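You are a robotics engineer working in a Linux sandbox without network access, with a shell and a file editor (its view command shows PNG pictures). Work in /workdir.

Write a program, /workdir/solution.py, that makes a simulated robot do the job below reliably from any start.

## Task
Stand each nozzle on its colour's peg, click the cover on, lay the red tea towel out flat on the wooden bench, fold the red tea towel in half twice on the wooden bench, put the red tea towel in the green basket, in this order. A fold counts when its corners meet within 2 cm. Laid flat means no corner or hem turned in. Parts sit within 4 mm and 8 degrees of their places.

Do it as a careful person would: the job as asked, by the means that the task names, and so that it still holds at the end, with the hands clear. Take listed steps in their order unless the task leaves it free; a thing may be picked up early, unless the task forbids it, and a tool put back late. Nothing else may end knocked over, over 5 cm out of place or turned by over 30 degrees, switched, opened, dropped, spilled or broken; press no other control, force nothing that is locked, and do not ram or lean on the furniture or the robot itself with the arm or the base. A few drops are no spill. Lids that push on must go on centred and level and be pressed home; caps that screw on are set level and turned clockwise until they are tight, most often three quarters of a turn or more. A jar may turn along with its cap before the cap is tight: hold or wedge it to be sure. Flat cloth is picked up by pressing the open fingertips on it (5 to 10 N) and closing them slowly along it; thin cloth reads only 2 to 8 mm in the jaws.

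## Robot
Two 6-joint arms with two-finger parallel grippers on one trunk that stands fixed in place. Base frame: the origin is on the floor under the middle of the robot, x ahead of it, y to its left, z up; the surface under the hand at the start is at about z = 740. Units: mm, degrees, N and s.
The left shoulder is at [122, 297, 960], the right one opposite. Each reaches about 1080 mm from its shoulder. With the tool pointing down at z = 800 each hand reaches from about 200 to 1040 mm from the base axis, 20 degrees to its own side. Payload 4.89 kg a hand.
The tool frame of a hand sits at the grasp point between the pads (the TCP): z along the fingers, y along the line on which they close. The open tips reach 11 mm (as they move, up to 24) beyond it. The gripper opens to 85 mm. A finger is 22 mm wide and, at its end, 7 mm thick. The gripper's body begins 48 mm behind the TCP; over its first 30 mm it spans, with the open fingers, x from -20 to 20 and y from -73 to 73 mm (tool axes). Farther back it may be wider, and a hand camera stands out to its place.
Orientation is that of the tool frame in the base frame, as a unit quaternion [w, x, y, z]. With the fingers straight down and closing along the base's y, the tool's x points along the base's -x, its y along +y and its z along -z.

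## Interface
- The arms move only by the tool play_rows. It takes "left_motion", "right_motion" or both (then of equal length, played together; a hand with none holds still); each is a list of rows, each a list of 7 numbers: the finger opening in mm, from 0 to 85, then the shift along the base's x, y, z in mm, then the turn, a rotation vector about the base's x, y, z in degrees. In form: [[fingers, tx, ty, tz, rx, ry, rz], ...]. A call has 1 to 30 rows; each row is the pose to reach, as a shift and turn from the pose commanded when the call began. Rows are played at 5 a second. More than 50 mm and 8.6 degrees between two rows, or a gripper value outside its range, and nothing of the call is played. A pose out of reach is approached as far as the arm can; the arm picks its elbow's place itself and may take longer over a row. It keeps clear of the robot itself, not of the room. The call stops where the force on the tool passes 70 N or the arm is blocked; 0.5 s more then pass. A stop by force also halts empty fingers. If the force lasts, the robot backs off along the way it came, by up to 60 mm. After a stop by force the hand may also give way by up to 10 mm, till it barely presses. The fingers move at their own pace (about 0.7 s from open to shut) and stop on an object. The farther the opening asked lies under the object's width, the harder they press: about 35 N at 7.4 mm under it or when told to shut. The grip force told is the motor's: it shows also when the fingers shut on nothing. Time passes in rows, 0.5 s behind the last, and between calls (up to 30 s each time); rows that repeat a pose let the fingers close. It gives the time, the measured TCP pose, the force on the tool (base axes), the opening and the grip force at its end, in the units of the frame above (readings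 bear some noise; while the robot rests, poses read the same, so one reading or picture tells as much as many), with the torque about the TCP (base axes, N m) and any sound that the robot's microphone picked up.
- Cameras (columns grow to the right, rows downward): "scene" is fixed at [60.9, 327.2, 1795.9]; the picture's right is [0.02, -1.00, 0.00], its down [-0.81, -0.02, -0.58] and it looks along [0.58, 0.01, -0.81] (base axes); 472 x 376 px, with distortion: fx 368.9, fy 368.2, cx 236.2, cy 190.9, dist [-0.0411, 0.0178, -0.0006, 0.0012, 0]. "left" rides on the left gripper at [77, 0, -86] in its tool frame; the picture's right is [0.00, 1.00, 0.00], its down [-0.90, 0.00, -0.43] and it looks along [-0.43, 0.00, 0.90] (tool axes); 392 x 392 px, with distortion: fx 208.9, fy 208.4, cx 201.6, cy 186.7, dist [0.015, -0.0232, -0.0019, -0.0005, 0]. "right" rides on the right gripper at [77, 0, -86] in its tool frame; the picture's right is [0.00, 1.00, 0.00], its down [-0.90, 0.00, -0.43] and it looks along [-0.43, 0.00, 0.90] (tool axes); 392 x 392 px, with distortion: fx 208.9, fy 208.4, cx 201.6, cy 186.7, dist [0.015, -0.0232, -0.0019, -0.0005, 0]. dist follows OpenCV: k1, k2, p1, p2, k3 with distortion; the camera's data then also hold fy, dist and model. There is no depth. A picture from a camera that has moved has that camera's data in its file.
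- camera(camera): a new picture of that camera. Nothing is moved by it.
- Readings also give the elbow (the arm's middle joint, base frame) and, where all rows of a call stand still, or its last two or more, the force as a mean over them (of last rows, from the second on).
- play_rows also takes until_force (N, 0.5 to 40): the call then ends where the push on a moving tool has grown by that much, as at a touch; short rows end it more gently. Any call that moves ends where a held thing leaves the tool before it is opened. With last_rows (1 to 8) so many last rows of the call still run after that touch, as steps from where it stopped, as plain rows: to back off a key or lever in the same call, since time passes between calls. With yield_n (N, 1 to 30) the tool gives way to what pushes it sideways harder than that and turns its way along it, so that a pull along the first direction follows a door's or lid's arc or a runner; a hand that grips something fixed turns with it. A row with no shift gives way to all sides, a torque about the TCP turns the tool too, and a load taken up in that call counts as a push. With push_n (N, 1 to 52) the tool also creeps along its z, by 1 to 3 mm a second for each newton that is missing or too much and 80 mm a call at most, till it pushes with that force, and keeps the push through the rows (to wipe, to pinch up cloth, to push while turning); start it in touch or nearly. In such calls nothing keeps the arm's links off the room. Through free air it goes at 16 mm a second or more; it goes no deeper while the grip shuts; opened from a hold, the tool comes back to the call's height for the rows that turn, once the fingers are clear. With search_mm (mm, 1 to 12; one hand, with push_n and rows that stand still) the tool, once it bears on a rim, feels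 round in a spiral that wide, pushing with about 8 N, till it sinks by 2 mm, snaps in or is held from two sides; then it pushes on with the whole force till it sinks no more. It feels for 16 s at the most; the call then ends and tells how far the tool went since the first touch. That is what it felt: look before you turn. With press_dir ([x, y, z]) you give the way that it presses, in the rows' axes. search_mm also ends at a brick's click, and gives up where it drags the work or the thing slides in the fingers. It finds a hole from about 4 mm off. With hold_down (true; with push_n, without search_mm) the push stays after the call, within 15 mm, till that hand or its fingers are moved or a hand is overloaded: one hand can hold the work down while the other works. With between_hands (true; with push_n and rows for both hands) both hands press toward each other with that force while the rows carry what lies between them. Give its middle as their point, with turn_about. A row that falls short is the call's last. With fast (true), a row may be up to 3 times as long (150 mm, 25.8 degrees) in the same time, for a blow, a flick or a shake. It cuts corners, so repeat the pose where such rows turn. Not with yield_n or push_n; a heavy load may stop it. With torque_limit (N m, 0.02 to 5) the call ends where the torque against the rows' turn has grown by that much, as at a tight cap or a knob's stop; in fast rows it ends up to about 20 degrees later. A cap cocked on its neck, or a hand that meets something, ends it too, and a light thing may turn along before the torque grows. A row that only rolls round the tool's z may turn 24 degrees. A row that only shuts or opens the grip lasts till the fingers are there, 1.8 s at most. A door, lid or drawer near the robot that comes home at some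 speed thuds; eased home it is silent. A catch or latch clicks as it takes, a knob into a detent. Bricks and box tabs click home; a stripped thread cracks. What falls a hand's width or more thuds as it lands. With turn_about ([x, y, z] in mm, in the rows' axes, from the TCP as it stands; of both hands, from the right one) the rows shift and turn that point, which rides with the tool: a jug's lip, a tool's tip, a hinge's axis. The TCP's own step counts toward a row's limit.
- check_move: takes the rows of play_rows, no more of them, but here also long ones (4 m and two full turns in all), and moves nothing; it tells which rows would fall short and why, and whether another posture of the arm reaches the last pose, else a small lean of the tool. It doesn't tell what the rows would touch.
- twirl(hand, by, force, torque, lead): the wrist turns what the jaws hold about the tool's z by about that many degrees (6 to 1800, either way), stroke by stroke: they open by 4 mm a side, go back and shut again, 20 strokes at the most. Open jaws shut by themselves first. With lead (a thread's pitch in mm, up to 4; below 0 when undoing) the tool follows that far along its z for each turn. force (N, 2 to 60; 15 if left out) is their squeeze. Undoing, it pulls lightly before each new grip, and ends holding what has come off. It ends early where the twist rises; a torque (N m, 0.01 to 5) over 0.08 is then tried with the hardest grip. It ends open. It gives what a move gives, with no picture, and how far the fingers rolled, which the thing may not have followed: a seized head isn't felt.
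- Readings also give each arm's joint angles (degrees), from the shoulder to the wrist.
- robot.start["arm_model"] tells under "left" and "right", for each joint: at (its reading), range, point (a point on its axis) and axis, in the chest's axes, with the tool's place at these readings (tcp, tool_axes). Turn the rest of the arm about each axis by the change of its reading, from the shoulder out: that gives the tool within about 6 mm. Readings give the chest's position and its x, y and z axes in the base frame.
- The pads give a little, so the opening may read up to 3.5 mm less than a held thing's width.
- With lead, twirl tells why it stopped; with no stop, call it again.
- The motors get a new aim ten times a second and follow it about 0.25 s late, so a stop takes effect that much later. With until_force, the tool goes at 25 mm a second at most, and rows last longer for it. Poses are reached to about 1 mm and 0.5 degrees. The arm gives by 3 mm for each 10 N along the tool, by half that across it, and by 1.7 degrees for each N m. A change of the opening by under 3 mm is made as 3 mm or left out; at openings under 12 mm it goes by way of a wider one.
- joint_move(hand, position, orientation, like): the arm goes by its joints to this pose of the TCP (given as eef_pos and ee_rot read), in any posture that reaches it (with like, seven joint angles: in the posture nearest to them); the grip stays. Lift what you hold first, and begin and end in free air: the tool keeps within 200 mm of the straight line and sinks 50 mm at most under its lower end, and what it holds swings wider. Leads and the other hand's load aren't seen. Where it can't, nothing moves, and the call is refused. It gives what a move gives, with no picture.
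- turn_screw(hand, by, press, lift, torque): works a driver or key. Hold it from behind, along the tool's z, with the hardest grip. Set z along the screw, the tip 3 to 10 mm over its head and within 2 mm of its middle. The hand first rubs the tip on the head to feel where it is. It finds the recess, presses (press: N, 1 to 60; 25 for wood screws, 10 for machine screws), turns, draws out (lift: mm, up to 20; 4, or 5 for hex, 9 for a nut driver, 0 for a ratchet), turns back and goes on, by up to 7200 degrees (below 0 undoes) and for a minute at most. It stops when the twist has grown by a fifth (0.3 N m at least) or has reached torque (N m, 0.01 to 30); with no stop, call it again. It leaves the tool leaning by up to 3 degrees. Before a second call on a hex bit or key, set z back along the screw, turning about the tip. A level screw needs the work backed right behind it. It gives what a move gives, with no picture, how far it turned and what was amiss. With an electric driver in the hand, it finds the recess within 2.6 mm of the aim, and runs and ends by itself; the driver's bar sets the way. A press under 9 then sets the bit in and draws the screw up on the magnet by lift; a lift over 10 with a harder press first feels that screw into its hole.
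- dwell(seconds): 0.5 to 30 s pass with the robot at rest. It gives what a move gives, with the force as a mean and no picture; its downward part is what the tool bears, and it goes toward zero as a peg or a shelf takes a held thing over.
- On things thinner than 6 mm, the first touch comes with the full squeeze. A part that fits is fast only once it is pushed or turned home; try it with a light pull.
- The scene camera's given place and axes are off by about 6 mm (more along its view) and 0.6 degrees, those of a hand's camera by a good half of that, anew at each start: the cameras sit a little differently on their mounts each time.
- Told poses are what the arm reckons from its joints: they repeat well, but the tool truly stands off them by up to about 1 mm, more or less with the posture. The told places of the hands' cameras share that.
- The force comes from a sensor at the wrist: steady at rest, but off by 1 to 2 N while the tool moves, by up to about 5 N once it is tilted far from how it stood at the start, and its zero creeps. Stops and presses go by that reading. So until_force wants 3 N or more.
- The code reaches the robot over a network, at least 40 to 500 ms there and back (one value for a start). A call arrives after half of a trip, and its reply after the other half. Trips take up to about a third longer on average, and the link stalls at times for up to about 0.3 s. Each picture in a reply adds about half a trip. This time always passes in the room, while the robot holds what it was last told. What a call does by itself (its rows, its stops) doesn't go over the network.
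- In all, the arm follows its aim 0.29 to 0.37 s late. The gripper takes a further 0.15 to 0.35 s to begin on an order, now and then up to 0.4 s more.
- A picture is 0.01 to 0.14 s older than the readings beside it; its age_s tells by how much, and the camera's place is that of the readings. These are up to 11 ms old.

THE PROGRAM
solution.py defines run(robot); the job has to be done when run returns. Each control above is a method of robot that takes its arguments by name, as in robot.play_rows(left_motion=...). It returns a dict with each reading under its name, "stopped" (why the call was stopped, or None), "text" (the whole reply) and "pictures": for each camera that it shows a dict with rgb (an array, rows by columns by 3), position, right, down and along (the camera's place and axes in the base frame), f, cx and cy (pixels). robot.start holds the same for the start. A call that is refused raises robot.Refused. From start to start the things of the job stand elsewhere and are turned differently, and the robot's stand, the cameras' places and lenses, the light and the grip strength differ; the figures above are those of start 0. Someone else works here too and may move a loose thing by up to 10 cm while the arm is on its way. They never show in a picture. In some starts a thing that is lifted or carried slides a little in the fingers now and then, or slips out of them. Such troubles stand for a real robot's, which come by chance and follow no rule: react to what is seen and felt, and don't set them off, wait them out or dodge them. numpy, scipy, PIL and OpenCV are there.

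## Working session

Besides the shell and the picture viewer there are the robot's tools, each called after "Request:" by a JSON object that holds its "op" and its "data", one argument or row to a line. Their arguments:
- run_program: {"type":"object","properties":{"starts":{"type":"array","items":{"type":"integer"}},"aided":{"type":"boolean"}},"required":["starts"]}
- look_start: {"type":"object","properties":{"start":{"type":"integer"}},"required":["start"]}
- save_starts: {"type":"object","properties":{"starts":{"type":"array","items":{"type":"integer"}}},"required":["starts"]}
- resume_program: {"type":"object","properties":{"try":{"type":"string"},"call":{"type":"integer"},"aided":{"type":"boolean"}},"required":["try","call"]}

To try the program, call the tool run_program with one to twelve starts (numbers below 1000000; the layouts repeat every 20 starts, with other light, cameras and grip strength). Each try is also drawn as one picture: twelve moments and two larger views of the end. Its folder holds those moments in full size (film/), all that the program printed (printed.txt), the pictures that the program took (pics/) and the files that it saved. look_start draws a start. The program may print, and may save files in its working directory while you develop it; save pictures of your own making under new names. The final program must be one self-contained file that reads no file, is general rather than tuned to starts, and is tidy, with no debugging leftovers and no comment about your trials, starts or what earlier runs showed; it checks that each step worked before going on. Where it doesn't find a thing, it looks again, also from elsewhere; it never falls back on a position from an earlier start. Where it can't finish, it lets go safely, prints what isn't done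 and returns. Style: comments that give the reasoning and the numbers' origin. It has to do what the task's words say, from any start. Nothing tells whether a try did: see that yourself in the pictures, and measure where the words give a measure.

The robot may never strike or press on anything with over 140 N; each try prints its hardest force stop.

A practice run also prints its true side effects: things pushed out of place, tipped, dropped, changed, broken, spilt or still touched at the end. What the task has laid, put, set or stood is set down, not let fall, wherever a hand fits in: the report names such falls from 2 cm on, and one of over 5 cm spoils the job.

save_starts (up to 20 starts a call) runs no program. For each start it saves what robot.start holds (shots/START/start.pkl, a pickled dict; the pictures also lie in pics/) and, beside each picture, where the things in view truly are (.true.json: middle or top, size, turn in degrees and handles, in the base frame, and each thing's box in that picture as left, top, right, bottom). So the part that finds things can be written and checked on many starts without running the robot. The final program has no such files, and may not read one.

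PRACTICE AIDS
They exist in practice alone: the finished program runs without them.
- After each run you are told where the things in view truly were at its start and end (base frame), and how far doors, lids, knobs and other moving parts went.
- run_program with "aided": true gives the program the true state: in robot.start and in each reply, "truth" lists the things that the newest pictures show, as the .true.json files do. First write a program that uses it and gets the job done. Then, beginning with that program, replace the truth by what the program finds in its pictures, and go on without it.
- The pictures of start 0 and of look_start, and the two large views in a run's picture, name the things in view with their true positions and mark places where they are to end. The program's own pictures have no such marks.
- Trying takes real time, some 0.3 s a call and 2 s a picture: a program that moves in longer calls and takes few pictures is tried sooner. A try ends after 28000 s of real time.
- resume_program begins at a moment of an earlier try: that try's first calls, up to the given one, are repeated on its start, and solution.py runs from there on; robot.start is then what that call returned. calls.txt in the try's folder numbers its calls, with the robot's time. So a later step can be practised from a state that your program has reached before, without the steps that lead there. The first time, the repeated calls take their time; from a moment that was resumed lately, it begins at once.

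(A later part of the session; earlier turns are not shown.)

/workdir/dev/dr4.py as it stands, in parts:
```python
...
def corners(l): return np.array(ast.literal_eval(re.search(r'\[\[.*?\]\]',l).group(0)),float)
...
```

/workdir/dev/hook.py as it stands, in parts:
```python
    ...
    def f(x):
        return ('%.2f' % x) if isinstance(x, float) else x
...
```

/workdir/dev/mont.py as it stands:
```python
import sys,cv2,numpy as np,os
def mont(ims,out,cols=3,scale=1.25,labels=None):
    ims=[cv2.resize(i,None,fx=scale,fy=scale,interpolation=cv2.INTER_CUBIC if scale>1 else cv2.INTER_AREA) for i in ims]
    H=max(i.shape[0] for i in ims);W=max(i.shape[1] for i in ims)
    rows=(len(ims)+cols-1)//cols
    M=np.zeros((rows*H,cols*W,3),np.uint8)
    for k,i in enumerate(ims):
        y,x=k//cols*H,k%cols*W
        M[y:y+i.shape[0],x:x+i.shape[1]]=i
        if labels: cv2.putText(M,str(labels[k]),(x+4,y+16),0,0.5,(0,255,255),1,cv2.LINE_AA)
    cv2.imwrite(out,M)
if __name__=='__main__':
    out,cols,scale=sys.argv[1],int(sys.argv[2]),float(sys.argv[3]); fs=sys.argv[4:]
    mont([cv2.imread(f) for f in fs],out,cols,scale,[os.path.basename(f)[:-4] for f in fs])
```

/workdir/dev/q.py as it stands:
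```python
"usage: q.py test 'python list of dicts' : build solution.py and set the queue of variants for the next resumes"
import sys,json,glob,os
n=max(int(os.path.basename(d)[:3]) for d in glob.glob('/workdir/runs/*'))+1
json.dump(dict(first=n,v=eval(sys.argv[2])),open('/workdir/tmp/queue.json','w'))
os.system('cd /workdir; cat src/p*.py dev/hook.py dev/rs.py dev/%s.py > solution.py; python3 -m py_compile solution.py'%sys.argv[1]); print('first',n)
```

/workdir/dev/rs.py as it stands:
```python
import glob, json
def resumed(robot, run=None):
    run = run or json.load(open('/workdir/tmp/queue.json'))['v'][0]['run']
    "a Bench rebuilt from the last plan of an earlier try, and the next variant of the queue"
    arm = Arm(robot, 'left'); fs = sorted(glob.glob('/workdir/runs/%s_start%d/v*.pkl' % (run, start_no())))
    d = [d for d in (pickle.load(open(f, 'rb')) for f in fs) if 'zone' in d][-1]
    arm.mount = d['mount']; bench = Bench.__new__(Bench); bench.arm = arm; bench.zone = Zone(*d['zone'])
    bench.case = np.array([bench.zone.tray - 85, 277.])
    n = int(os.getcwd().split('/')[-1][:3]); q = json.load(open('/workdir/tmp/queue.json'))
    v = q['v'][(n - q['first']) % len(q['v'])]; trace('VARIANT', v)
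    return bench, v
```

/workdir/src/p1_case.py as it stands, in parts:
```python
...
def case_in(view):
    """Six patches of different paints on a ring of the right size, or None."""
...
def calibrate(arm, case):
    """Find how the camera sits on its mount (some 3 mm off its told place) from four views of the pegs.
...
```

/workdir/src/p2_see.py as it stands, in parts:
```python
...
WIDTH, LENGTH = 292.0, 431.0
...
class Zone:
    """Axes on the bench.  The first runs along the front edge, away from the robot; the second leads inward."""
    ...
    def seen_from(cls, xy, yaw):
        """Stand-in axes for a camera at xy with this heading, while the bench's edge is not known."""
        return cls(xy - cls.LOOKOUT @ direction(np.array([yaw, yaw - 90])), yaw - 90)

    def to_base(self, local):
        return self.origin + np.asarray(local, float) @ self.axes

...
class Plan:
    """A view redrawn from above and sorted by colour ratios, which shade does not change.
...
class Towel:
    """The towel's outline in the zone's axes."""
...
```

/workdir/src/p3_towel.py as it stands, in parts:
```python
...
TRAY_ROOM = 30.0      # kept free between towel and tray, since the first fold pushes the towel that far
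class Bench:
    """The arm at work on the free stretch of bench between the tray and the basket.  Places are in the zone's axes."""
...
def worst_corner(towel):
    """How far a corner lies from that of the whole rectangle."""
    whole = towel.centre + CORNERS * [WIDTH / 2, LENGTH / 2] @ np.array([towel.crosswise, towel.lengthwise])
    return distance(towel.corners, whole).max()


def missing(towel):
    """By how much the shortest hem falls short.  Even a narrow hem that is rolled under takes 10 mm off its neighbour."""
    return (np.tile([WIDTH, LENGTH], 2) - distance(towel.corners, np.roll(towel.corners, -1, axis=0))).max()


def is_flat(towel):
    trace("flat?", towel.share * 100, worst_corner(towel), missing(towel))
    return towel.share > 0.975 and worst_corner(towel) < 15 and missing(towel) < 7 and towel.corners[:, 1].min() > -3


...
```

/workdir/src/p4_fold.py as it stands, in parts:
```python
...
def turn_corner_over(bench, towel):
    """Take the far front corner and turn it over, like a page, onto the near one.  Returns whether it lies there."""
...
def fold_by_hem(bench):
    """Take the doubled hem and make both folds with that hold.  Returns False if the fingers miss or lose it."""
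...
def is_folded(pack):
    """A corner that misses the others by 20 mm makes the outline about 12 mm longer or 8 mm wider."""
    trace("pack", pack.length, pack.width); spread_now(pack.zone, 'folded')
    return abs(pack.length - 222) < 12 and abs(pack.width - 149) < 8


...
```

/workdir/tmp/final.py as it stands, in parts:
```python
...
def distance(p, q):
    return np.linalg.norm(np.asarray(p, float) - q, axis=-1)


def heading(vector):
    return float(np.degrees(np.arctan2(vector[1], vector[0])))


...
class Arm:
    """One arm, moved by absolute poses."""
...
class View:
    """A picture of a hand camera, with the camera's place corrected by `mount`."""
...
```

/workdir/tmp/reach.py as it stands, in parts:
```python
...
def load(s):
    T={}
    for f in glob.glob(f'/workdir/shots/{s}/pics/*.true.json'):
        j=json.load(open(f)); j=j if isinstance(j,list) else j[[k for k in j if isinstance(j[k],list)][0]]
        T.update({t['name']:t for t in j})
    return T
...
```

Request:
{"op": "resume_program", "data": {
  "try": "127_start111",
  "call": 256,
  "aided": true
}}

```text
start 111: the program ran to its end; ended at 566 s after 12 calls; force stops 0; side effects: towel basket was pushed out of place; picture: runs/128_start111/film.png
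truly, at the start (base frame, mm): red piping nozzle middle [583.0, 233.0, 766.0], turned -135.0 degrees; orange piping nozzle middle [474.0, 257.0, 766.0], turned -135.0 degrees; yellow piping nozzle middle [651.0, 165.0, 766.0], turned -135.0 degrees; green piping nozzle middle [516.0, 300.0, 766.0], turned -135.0 degrees; blue piping nozzle middle [608.0, 123.0, 766.0], turned -135.0 degrees; purple piping nozzle middle [541.0, 190.0, 766.0], turned -135.0 degrees; case cover middle [610.0, 370.0, 784.0], turned -135.0 degrees; red tea towel middle [846.0, 495.0, 759.0], its own corners [[944.0, 497.0, 741.0], [928.0, 422.0, 741.0], [731.0, 543.0, 741.0], [847.0, 643.0, 741.0]], 26% lying open; wooden bench top [996.0, 362.0, 740.0], turned -135.0 degrees; towel basket top [1039.0, 665.0, 744.0], turned -111.0 degrees; nozzle tray middle [617.0, 267.0, 746.0], turned -135.0 degrees; nozzle case middle [721.0, 260.0, 765.0], turned -135.0 degrees; nozzle leaflet middle [969.0, -50.0, 873.0], turned -135.0 degrees
truly, at the end (base frame, mm): red piping nozzle middle [699.0, 229.0, 782.0], turned 107.0 degrees; orange piping nozzle middle [737.0, 220.0, 782.0], turned -137.0 degrees; yellow piping nozzle middle [764.0, 247.0, 782.0], turned -92.0 degrees; green piping nozzle middle [753.0, 284.0, 782.0], turned 150.0 degrees; blue piping nozzle middle [716.0, 294.0, 782.0], turned -102.0 degrees; purple piping nozzle middle [688.0, 266.0, 782.0], turned 58.0 degrees; case cover middle [725.0, 257.0, 793.0], turned -101.0 degrees; red tea towel middle [872.0, 515.0, 741.0], its own corners [[1133.0, 475.0, 741.0], [939.0, 266.0, 741.0], [612.0, 549.0, 746.0], [811.0, 763.0, 736.0]], 99% lying open; wooden bench top [996.0, 362.0, 740.0], turned -135.0 degrees;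 towel basket top [1094.0, 719.0, 744.0], turned -111.0 degrees
```

```bash
cd /workdir; cat runs/128*/trace.txt | cut -c1-210; python3 dev/mont.py /tmp/m.jpg 4 0.6 runs/128*/v*.jpg
```

```text
[565] CRASH Traceback (most recent call last): |   File "solution.py", line 1718, in g |     try: f(robot) |          ~^^^^^^^ |   File "solution.py", line 1744, in run |     case = find_case(arm); calibrate(ar[ WARN:0@0.017] global loadsave.cpp:275 findDecoder imread_('runs/128*/v*.jpg'): can't open/read file: check file path/integrity
Traceback (most recent call last):
  File "/workdir/dev/mont.py", line 14, in <module>
    mont([cv2.imread(f) for f in fs],out,cols,scale,[os.path.basename(f)[:-4] for f in fs])
    ~~~~^^^^^^^^^^^^^^^^^^^^^^^^^^^^^^^^^^^^^^^^^^^^^^^^^^^^^^^^^^^^^^^^^^^^^^^^^^^^^^^^^^^
  File "/workdir/dev/mont.py", line 3, in mont
    ims=[cv2.resize(i,None,fx=scale,fy=scale,interpolation=cv2.INTER_CUBIC if scale>1 else cv2.INTER_AREA) for i in ims]
         ~~~~~~~~~~^^^^^^^^^^^^^^^^^^^^^^^^^^^^^^^^^^^^^^^^^^^^^^^^^^^^^^^^^^^^^^^^^^^^^^^^^^^^^^^^^^^^^^^
cv2.error: OpenCV(4.12.0) /io/opencv/modules/imgproc/src/resize.cpp:4208: error: (-215:Assertion failed) !ssize.empty() in function 'resize'
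```

View /tmp/m.jpg

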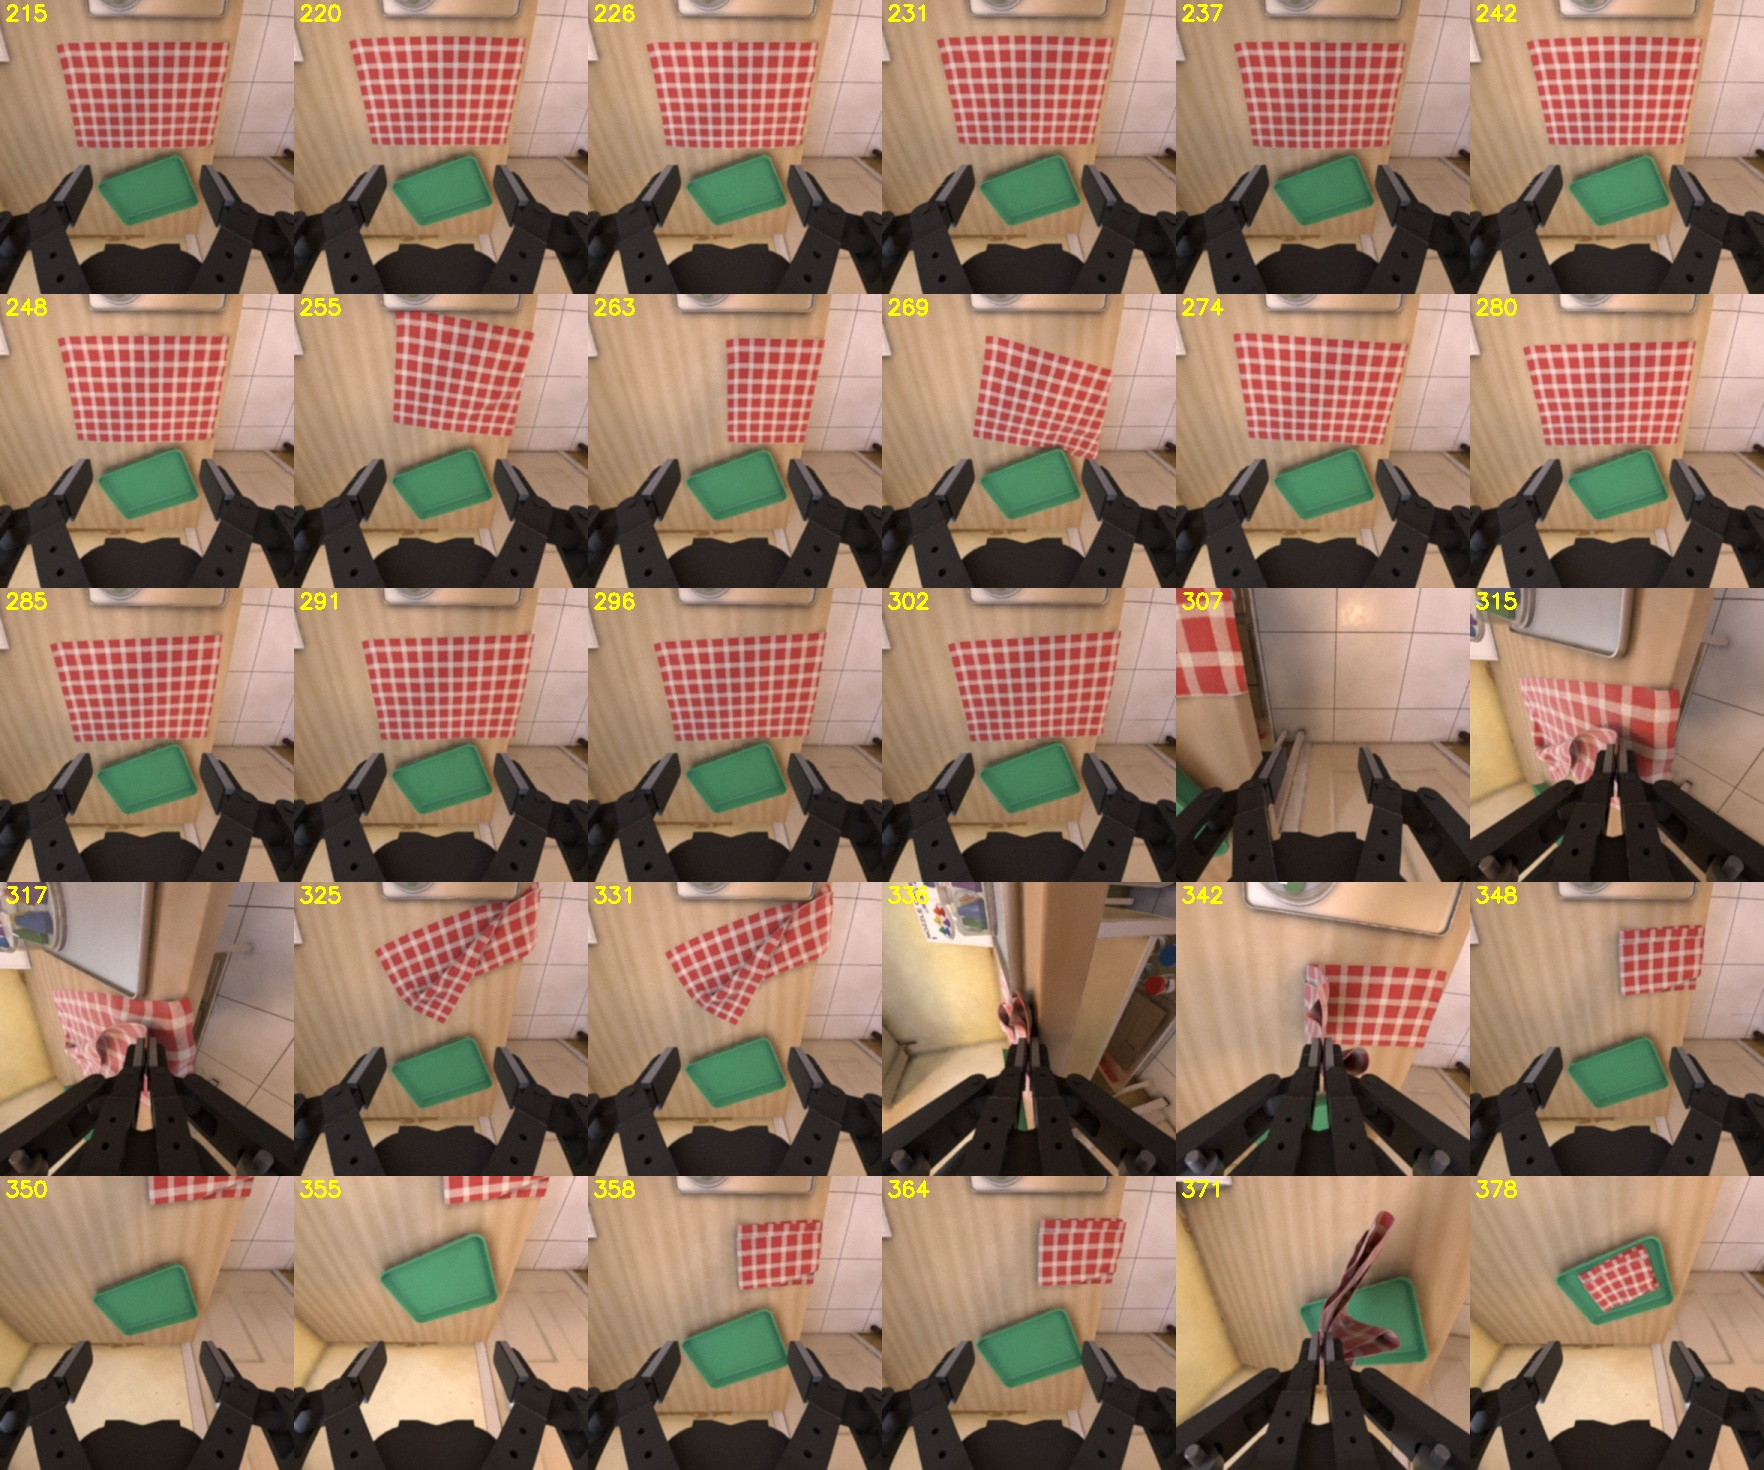

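```bash
cd /workdir; cat > dev/off.py <<'E'
"offline helpers for a clean run"
import glob,json,cv2,sys
trace=lambda *a:None
for p in ['p0_head','p1_case','p2_see','p3_towel','p4_fold']: exec(open('/workdir/src/%s.py'%p).read())
def pic(f):
    p=json.load(open(f[:-3]+'json')); p['rgb']=cv2.imread(f)[:,:,::-1].copy(); return p
def mount_of(d):
    global measure_case
    cs=[c for c in (case_in(View(pic(f),np.zeros(6))) for f in sorted(glob.glob(d+'/pics/*_left.png'))[1:9]) if c and c.from_above][:4]
    it=iter(cs[1:]); measure_case=lambda *a:next(it)
    class A: mount=np.zeros(6); outward=lambda s,x:0
    a=A(); calibrate(a,cs[0]); return a.mount
E
python3 -c "
exec(open('dev/off.py').read()); print(mount_of('runs/127_start111').round(2).tolist())" > tmp/m111.txt; cat tmp/m111.txt; cat > dev/g21.py <<E
@guarded
def run(robot):
    arm = Arm(robot, "left"); arm.mount = np.array($(cat tmp/m111.txt))
    class case: centre = np.array([725., 257.])
    bench = Bench(arm, case)
    middle = bench.zone.tray + TRAY_ROOM + WIDTH / 2
    bench.zone = Zone(bench.zone.to_base([middle, 0]), bench.zone.inward, bench.zone.tray - middle); bench.case -= [middle, 0]
    towel = bench.towel(); is_flat(towel)
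    turn_corner_over(bench, towel) and fold_by_hem(bench); is_folded(bench.towel())
E
python3 dev/q.py g21 "[dict(run='127')]"
```

```text
[3.31, 0.64, -1.56, 0.04, -0.38, -0.1]
first 129
```

Request:
{"op": "resume_program", "data": {
  "try": "127_start111",
  "call": 256,
  "aided": true
}}

```text
start 111: the program ran to its end; ended at 589 s after 28 calls; force stops 0; side effects: towel basket was pushed out of place; picture: runs/129_start111/film.png
truly, at the start (base frame, mm): red piping nozzle middle [583.0, 233.0, 766.0], turned -135.0 degrees; orange piping nozzle middle [474.0, 257.0, 766.0], turned -135.0 degrees; yellow piping nozzle middle [651.0, 165.0, 766.0], turned -135.0 degrees; green piping nozzle middle [516.0, 300.0, 766.0], turned -135.0 degrees; blue piping nozzle middle [608.0, 123.0, 766.0], turned -135.0 degrees; purple piping nozzle middle [541.0, 190.0, 766.0], turned -135.0 degrees; case cover middle [610.0, 370.0, 784.0], turned -135.0 degrees; red tea towel middle [846.0, 495.0, 759.0], its own corners [[944.0, 497.0, 741.0], [928.0, 422.0, 741.0], [731.0, 543.0, 741.0], [847.0, 643.0, 741.0]], 26% lying open; wooden bench top [996.0, 362.0, 740.0], turned -135.0 degrees; towel basket top [1039.0, 665.0, 744.0], turned -111.0 degrees; nozzle tray middle [617.0, 267.0, 746.0], turned -135.0 degrees; nozzle case middle [721.0, 260.0, 765.0], turned -135.0 degrees; nozzle leaflet middle [969.0, -50.0, 873.0], turned -135.0 degrees
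truly, at the end (base frame, mm): red piping nozzle middle [699.0, 229.0, 782.0], turned 107.0 degrees; orange piping nozzle middle [737.0, 220.0, 782.0], turned -137.0 degrees; yellow piping nozzle middle [764.0, 247.0, 782.0], turned -92.0 degrees; green piping nozzle middle [753.0, 284.0, 782.0], turned 150.0 degrees; blue piping nozzle middle [716.0, 294.0, 782.0], turned -102.0 degrees; purple piping nozzle middle [688.0, 266.0, 782.0], turned 58.0 degrees; case cover middle [725.0, 257.0, 793.0], turned -101.0 degrees; red tea towel middle [872.0, 515.0, 741.0], its own corners [[1133.0, 475.0, 741.0], [939.0, 266.0, 741.0], [612.0, 549.0, 746.0], [811.0, 763.0, 736.0]], 99% lying open; wooden bench top [996.0, 362.0, 740.0], turned -135.0 degrees; towel basket top [1094.0, 719.0, 744.0], turned -111.0 degrees; nozzle case middle [725.0, 257.0, 765.0], turned -135.0 degrees; nozzle tray middle [618.0, 267.0, 746.0], turned -135.0 degrees
```

```bash
cd /workdir; cat runs/129*/trace.txt | cut -c1-210; python3 dev/mont.py /tmp/m.jpg 4 0.6 runs/129*/v*.jpg
```

```text
[547] TOWEL 0 __init__ [[342, -33], [160, 187], [-182, -78], [4, -302]] [1, 1, 6, -4] 0.99 10 seen 0.664 438 295 [[-179, -81], [-151, -118], [292, -72], [158, 188]]
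[553] edge 0.40 -194.00 313
[556] TOWEL 1 __init__ [[256, 517], [-11, 616], [-175, 216], [99, 115]] [1, 1, 6, -4] 0.99 10 seen 0.991 446 294 [[-175, 215], [96, 114], [255, 518], [-20, 597]]
[561] edge 0.38 -186.00 310
[569] TOWEL 2 __init__ [[545, -63], [369, 162], [19, -93], [200, -323]] [1, 1, 6, -4] 0.99 10 seen 0.424 439 232 [[25, -95], [39, -118], [506, -17], [371, 158]]
[575] edge 0.60 -206.00 315
[583] TOWEL 3 __init__ [[417, 607], [142, 681], [16, 267], [298, 192]] [1, 1, 6, -4] 0.99 10 seen 0.729 412 294 [[19, 266], [295, 193], [346, 594], [113, 597]]
[588] edge 0.48 -186.00 315
[588] CRASH Traceback (most recent call last): |   File "solution.py", line 1718, in g |     try: f(robot) |          ~^^^^^^^ |   File "solution.py", line 1745, in run |     bench = Bench(arm, case) |   File "
```

View /tmp/m.jpg

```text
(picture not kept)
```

```bash
cd /workdir; cat >> dev/off.py <<'E'
def zone_of(f):
    p=pic(f); yaw=heading(p['along']); return Zone.seen_from(np.array(p['position'][:2]),yaw)
E
python3 - <<'E'
exec(open('dev/off.py').read())
import pickle
d='runs/127_start111'; m=mount_of(d); z=zone_of(d+'/pics/302_left.png'); z=Zone(z.origin,z.inward,-176.)
print(z.origin,z.inward,pickle.load(open('runs/116_start91/v14.pkl','rb'))['zone'])
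pickle.dump(dict(mount=m,zone=(z.origin,z.inward,-176.)),open(d+'/v00.pkl','wb'))
np.set_printoptions(precision=0,suppress=True)
for f in sorted(glob.glob(d+'/pics/*_left.png'))[-35:-12]:
    t=Towel(Plan(View(pic(f),m),z)); print(f[-12:-9],'%.3f %.1f %.1f'%(t.share,worst_corner(t),missing(t)),t.corners.ravel(),distance(t.corners,np.roll(t.corners,-1,axis=0)))
E
cat > dev/g21.py <<'E'
@guarded
def run(robot):
    bench, v = resumed(robot)
    towel = bench.towel(); is_flat(towel)
    turn_corner_over(bench, towel) and fold_by_hem(bench); is_folded(bench.towel())
E
python3 dev/q.py g21 "[dict(run='127')]"
```

```text
[715.7387197 642.5491725] -44.79450574755435 (array([706.71761945, 637.53115654]), np.float64(315.46894383312195), np.float64(-176.0))
184 0.399 144.1 182.7 [-135.  -38.   53.   -3.   42.  302.  -67.  297.] [191. 306. 109. 342.]
192 0.412 117.9 160.2 [-105.   -3.  134.   -1.   60.  269.  -75.  266.] [239. 280. 135. 271.]
198 0.726 75.7 85.6 [-75.  -6. 179.  -5. 150. 387. -64. 340.] [254. 393. 219. 345.]
204 0.958 23.8 27.7 [-136.  -11.  128.  -23.  148.  404. -138.  400.] [264. 428. 287. 411.]
209 0.995 10.0 11.9 [-138.   14.  142.   15.  142.  449. -145.  442.] [280. 434. 287. 428.]
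215 0.997 11.6 12.0 [-138.   16.  142.   12.  148.  446. -136.  440.] [280. 434. 285. 424.]
220 0.996 5.9 7.0 [-147.   13.  138.   15.  139.  442. -146.  441.] [285. 427. 285. 428.]
226 0.990 10.8 11.8 [-139.   17.  141.   10.  148.  445. -135.  438.] [280. 435. 283. 421.]
231 0.994 6.2 6.9 [-145.   13.  140.   16.  137.  443. -148.  439.] [285. 427. 285. 426.]
237 0.991 11.3 11.9 [-138.   16.  142.   10.  146.  446. -138.  436.] [280. 436. 284. 420.]
242 0.994 5.5 8.0 [-145.   14.  139.   15.  138.  442. -146.  441.] [284. 427. 284. 427.]
248 0.989 12.1 11.9 [-138.   17.  142.   11.  148.  445. -136.  437.] [280. 434. 284. 420.]
255 0.805 65.5 97.1 [-148.   -9.  136.   -2.   86.  368. -192.  322.] [284. 373. 282. 334.]
263 0.569 78.3 147.9 [-133.  240. -132.   -6.  155.   -3.  150.  247.] [246. 287. 250. 283.]
269 0.843 79.9 94.2 [ -61.   -6.  232.   -8.  134.  402. -143.  321.] [293. 421. 289. 337.]
274 0.993 7.1 5.8 [-123.    7.  162.   29.  139.  460. -146.  437.] [286. 431. 286. 430.]
280 0.988 9.8 9.0 [-132.   25.  156.   28.  165.  455. -118.  455.] [288. 427. 283. 430.]
285 0.993 7.7 6.9 [-134.   32.  154.   27.  174.  457. -111.  461.] [288. 431. 285. 430.]
291 0.993 8.0 7.8 [-134.  -11.  155.  -16.  168.  419. -116.  418.] [289. 435. 284. 430.]
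296 0.997 5.8 6.7 [-136.   -4.  152.  -15.  175.  420. -110.  426.] [288. 436. 285. 431.]
302 0.990 5.8 6.9 [-137.   -9.  150.  -18.  174.  415. -111.  421.] [287. 433. 285. 430.]
first 130Traceback (most recent call last):
  File "<stdin>", line 8, in <module>
  File "<string>", line 108, in __init__
Failed: the towel was not found
```

Request:
{"op": "resume_program", "data": {
  "try": "127_start111",
  "call": 256,
  "aided": true
}}

```text
start 111: the program ran to its end; ended at 674 s after 56 calls; force stops 0; side effects: towel basket was pushed out of place; picture: runs/130_start111/film.png
truly, at the start (base frame, mm): red piping nozzle middle [583.0, 233.0, 766.0], turned -135.0 degrees; orange piping nozzle middle [474.0, 257.0, 766.0], turned -135.0 degrees; yellow piping nozzle middle [651.0, 165.0, 766.0], turned -135.0 degrees; green piping nozzle middle [516.0, 300.0, 766.0], turned -135.0 degrees; blue piping nozzle middle [608.0, 123.0, 766.0], turned -135.0 degrees; purple piping nozzle middle [541.0, 190.0, 766.0], turned -135.0 degrees; case cover middle [610.0, 370.0, 784.0], turned -135.0 degrees; red tea towel middle [846.0, 495.0, 759.0], its own corners [[944.0, 497.0, 741.0], [928.0, 422.0, 741.0], [731.0, 543.0, 741.0], [847.0, 643.0, 741.0]], 26% lying open; wooden bench top [996.0, 362.0, 740.0], turned -135.0 degrees; towel basket top [1039.0, 665.0, 744.0], turned -111.0 degrees; nozzle tray middle [617.0, 267.0, 746.0], turned -135.0 degrees; nozzle case middle [721.0, 260.0, 765.0], turned -135.0 degrees; nozzle leaflet middle [969.0, -50.0, 873.0], turned -135.0 degrees
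truly, at the end (base frame, mm): red piping nozzle middle [699.0, 229.0, 782.0], turned 107.0 degrees; orange piping nozzle middle [737.0, 220.0, 782.0], turned -137.0 degrees; yellow piping nozzle middle [764.0, 247.0, 782.0], turned -92.0 degrees; green piping nozzle middle [753.0, 284.0, 782.0], turned 150.0 degrees; blue piping nozzle middle [716.0, 294.0, 782.0], turned -102.0 degrees; purple piping nozzle middle [688.0, 266.0, 782.0], turned 58.0 degrees; case cover middle [725.0, 257.0, 793.0], turned -101.0 degrees; red tea towel middle [748.0, 527.0, 745.0], its own corners [[635.0, 555.0, 741.0], [617.0, 531.0, 741.0], [616.0, 535.0, 747.0], [637.0, 554.0, 762.0]], 29% lying open; wooden bench top [996.0, 362.0, 740.0], turned -135.0 degrees; towel basket top [1094.0, 719.0, 744.0], turned -111.0 degrees; nozzle case middle [725.0, 257.0, 765.0], turned -135.0 degrees
```

```bash
cd /workdir; cat runs/130*/trace.txt | cut -c1-210; python3 dev/mont.py /tmp/m.jpg 4 0.6 runs/130*/v*.jpg
```

```text
[544] VARIANT {'run': '127'}
[546] TOWEL 0 run [[175, 414], [-110, 424], [-139, -8], [153, -17]] [1, 1, 6, -4] 0.99 10 seen 0.991 442 294 [[-137, -9], [150, -18], [174, 415], [-110, 421]]
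[546] flat? 99.08 6.67 7.77
[555] slide [152.  392.6] [137.  272.6] 0.00 38 None [ 1.7 -1.9  6.9] [ 0.4 -0.7 -5.6]
[560] TOWEL 1 turn_corn [[179, 289], [-75, 417], [-139, -8], [153, -17]] [9, 1, 6, -4] 0.86 32 seen 0.037 89 71 [[69, 27], [70, -23], [150, -19], [153, 50]]
[560] far [151. -20.] [156.9 -17. ]
[574] hem 142.00 2.00 [-3.2  0.9  1.6]
[574] REL far [[37, 292, 9], [-217, 420, 1], [-281, -5, 6], [12, -16, 5]]
[582] TOWEL 2 turn_corn [[174, 270], [-77, 414], [-172, -9], [-137, -1]] [3, 1, 2, 47] 0.66 48 seen 0.040 88 74 [[-92, -26], [-93, 48], [-157, 51], [-169, -12]]
[582] hover [-167.  -13.] [-39.7 -10.8]
[585] TOWEL 3 turn_corn [[158, 235], [-74, 405], [-209, -3], [-176, -6]] [4, 1, 4, 45] 0.64 45 seen 0.036 87 77 [[-131, -29], [-129, 39], [-183, 53], [-206, -5]]
[587] turned 8 [ 6.  17.1] [-204.5  -10. ] True 1.70
[587] SPREAD held 426 427 [[140, 205, 4], [-73, 396, 1], [-225, 15, 10], [-214, -7, 22]] 0.60 32
[601] TOWEL 5 doubled_h [[143, 207], [-75, 393], [-232, 10], [-212, -8]] [4, 1, 10, 17] 0.61 31 seen 0.597 426 277 [[-230, 3], [-71, -9], [145, 217], [-76, 393]]
[601] cone [-86.3 391.6] [18.9 54.1] [-188.1  -29.3] -7.57
[607] slide [-52.7 305.8] [-48.2 318.8] 0.00 0.00 None [-2.5  1.2  5.7] [-0.1  0.1 -5.3]
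[611] TOWEL 6 doubled_h [[142, 208], [-70, 401], [-224, 16], [-207, -2]] [5, 1, 10, 18] 0.62 32 seen 0.604 428 277 [[-224, 10], [-77, -20], [145, 216], [-71, 400]]
[611] cone [-83.6 400.3] [18.5 54.2] [-182.3  -21.5] -7.21
[617] slide [-49.4 314.7] [-47.5 320.3] 0.00 0.00 None [-2.   1.1  5.2] [-0.4  0.8 -5.4]
[621] TOWEL 7 doubled_h [[142, 208], [-68, 403], [-224, 18], [-205, 1]] [5, 1, 11, 18] 0.62 32 seen 0.605 428 276 [[-223, 13], [-77, -20], [144, 216], [-69, 402]]
[621] cone [-81.6 402.2] [18.8 54.1] [-181.4  -19.4] -6.11
[634] hem -175.97 2.50 [-0.2 -1.6  2.7]
[634] snapped 0.00
[634] REL held [[318, 213, -3], [108, 409, -7], [-47, 25, 6], [-17, 6, 13]]
[634] hem skew 16.13 16.13 14.35
[642] REL hang [[-31, 5, -434], [-47, -1, -429], [-55, -13, 0], [-22, 16, -1]]
[654] REL drawn [[-69, -419, -12], [-98, -414, -12], [-56, 11, 0], [-30, 11, -1]]
[659] TOWEL 8 fold_by_h [[-119, 4], [-148, 9], [-132, 228], [-99, 239]] [1, 1, 178, 176] 0.34 184 seen 0.321 267 166 [[-147, 13], [14, -13], [2, 250], [-128, 254]]
[659] free end [-149.6    0. ] [ 4.4 57.1] 160.06 6.93
[663] goal [-91.    4.8]
[663] REL down [[-28, -1, -16], [-58, 3, -16], [-56, 1, -4], [-22, 8, 13]]
[674] TOWEL 9 run [[-119, 4], [-149, 9], [-147, 5], [-118, 7]] [1, 1, 7, 22] 0.29 25 seen 0.278 222 167 [[-148, 4], [13, -10], [33, 200], [-132, 214]]
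[674] pack 221.97 167.02
[674] SPREAD folded 30 37 [[-119, 4, 1], [-149, 9, 1], [-147, 5, 7], [-118, 7, 22]] 0.29 25
```

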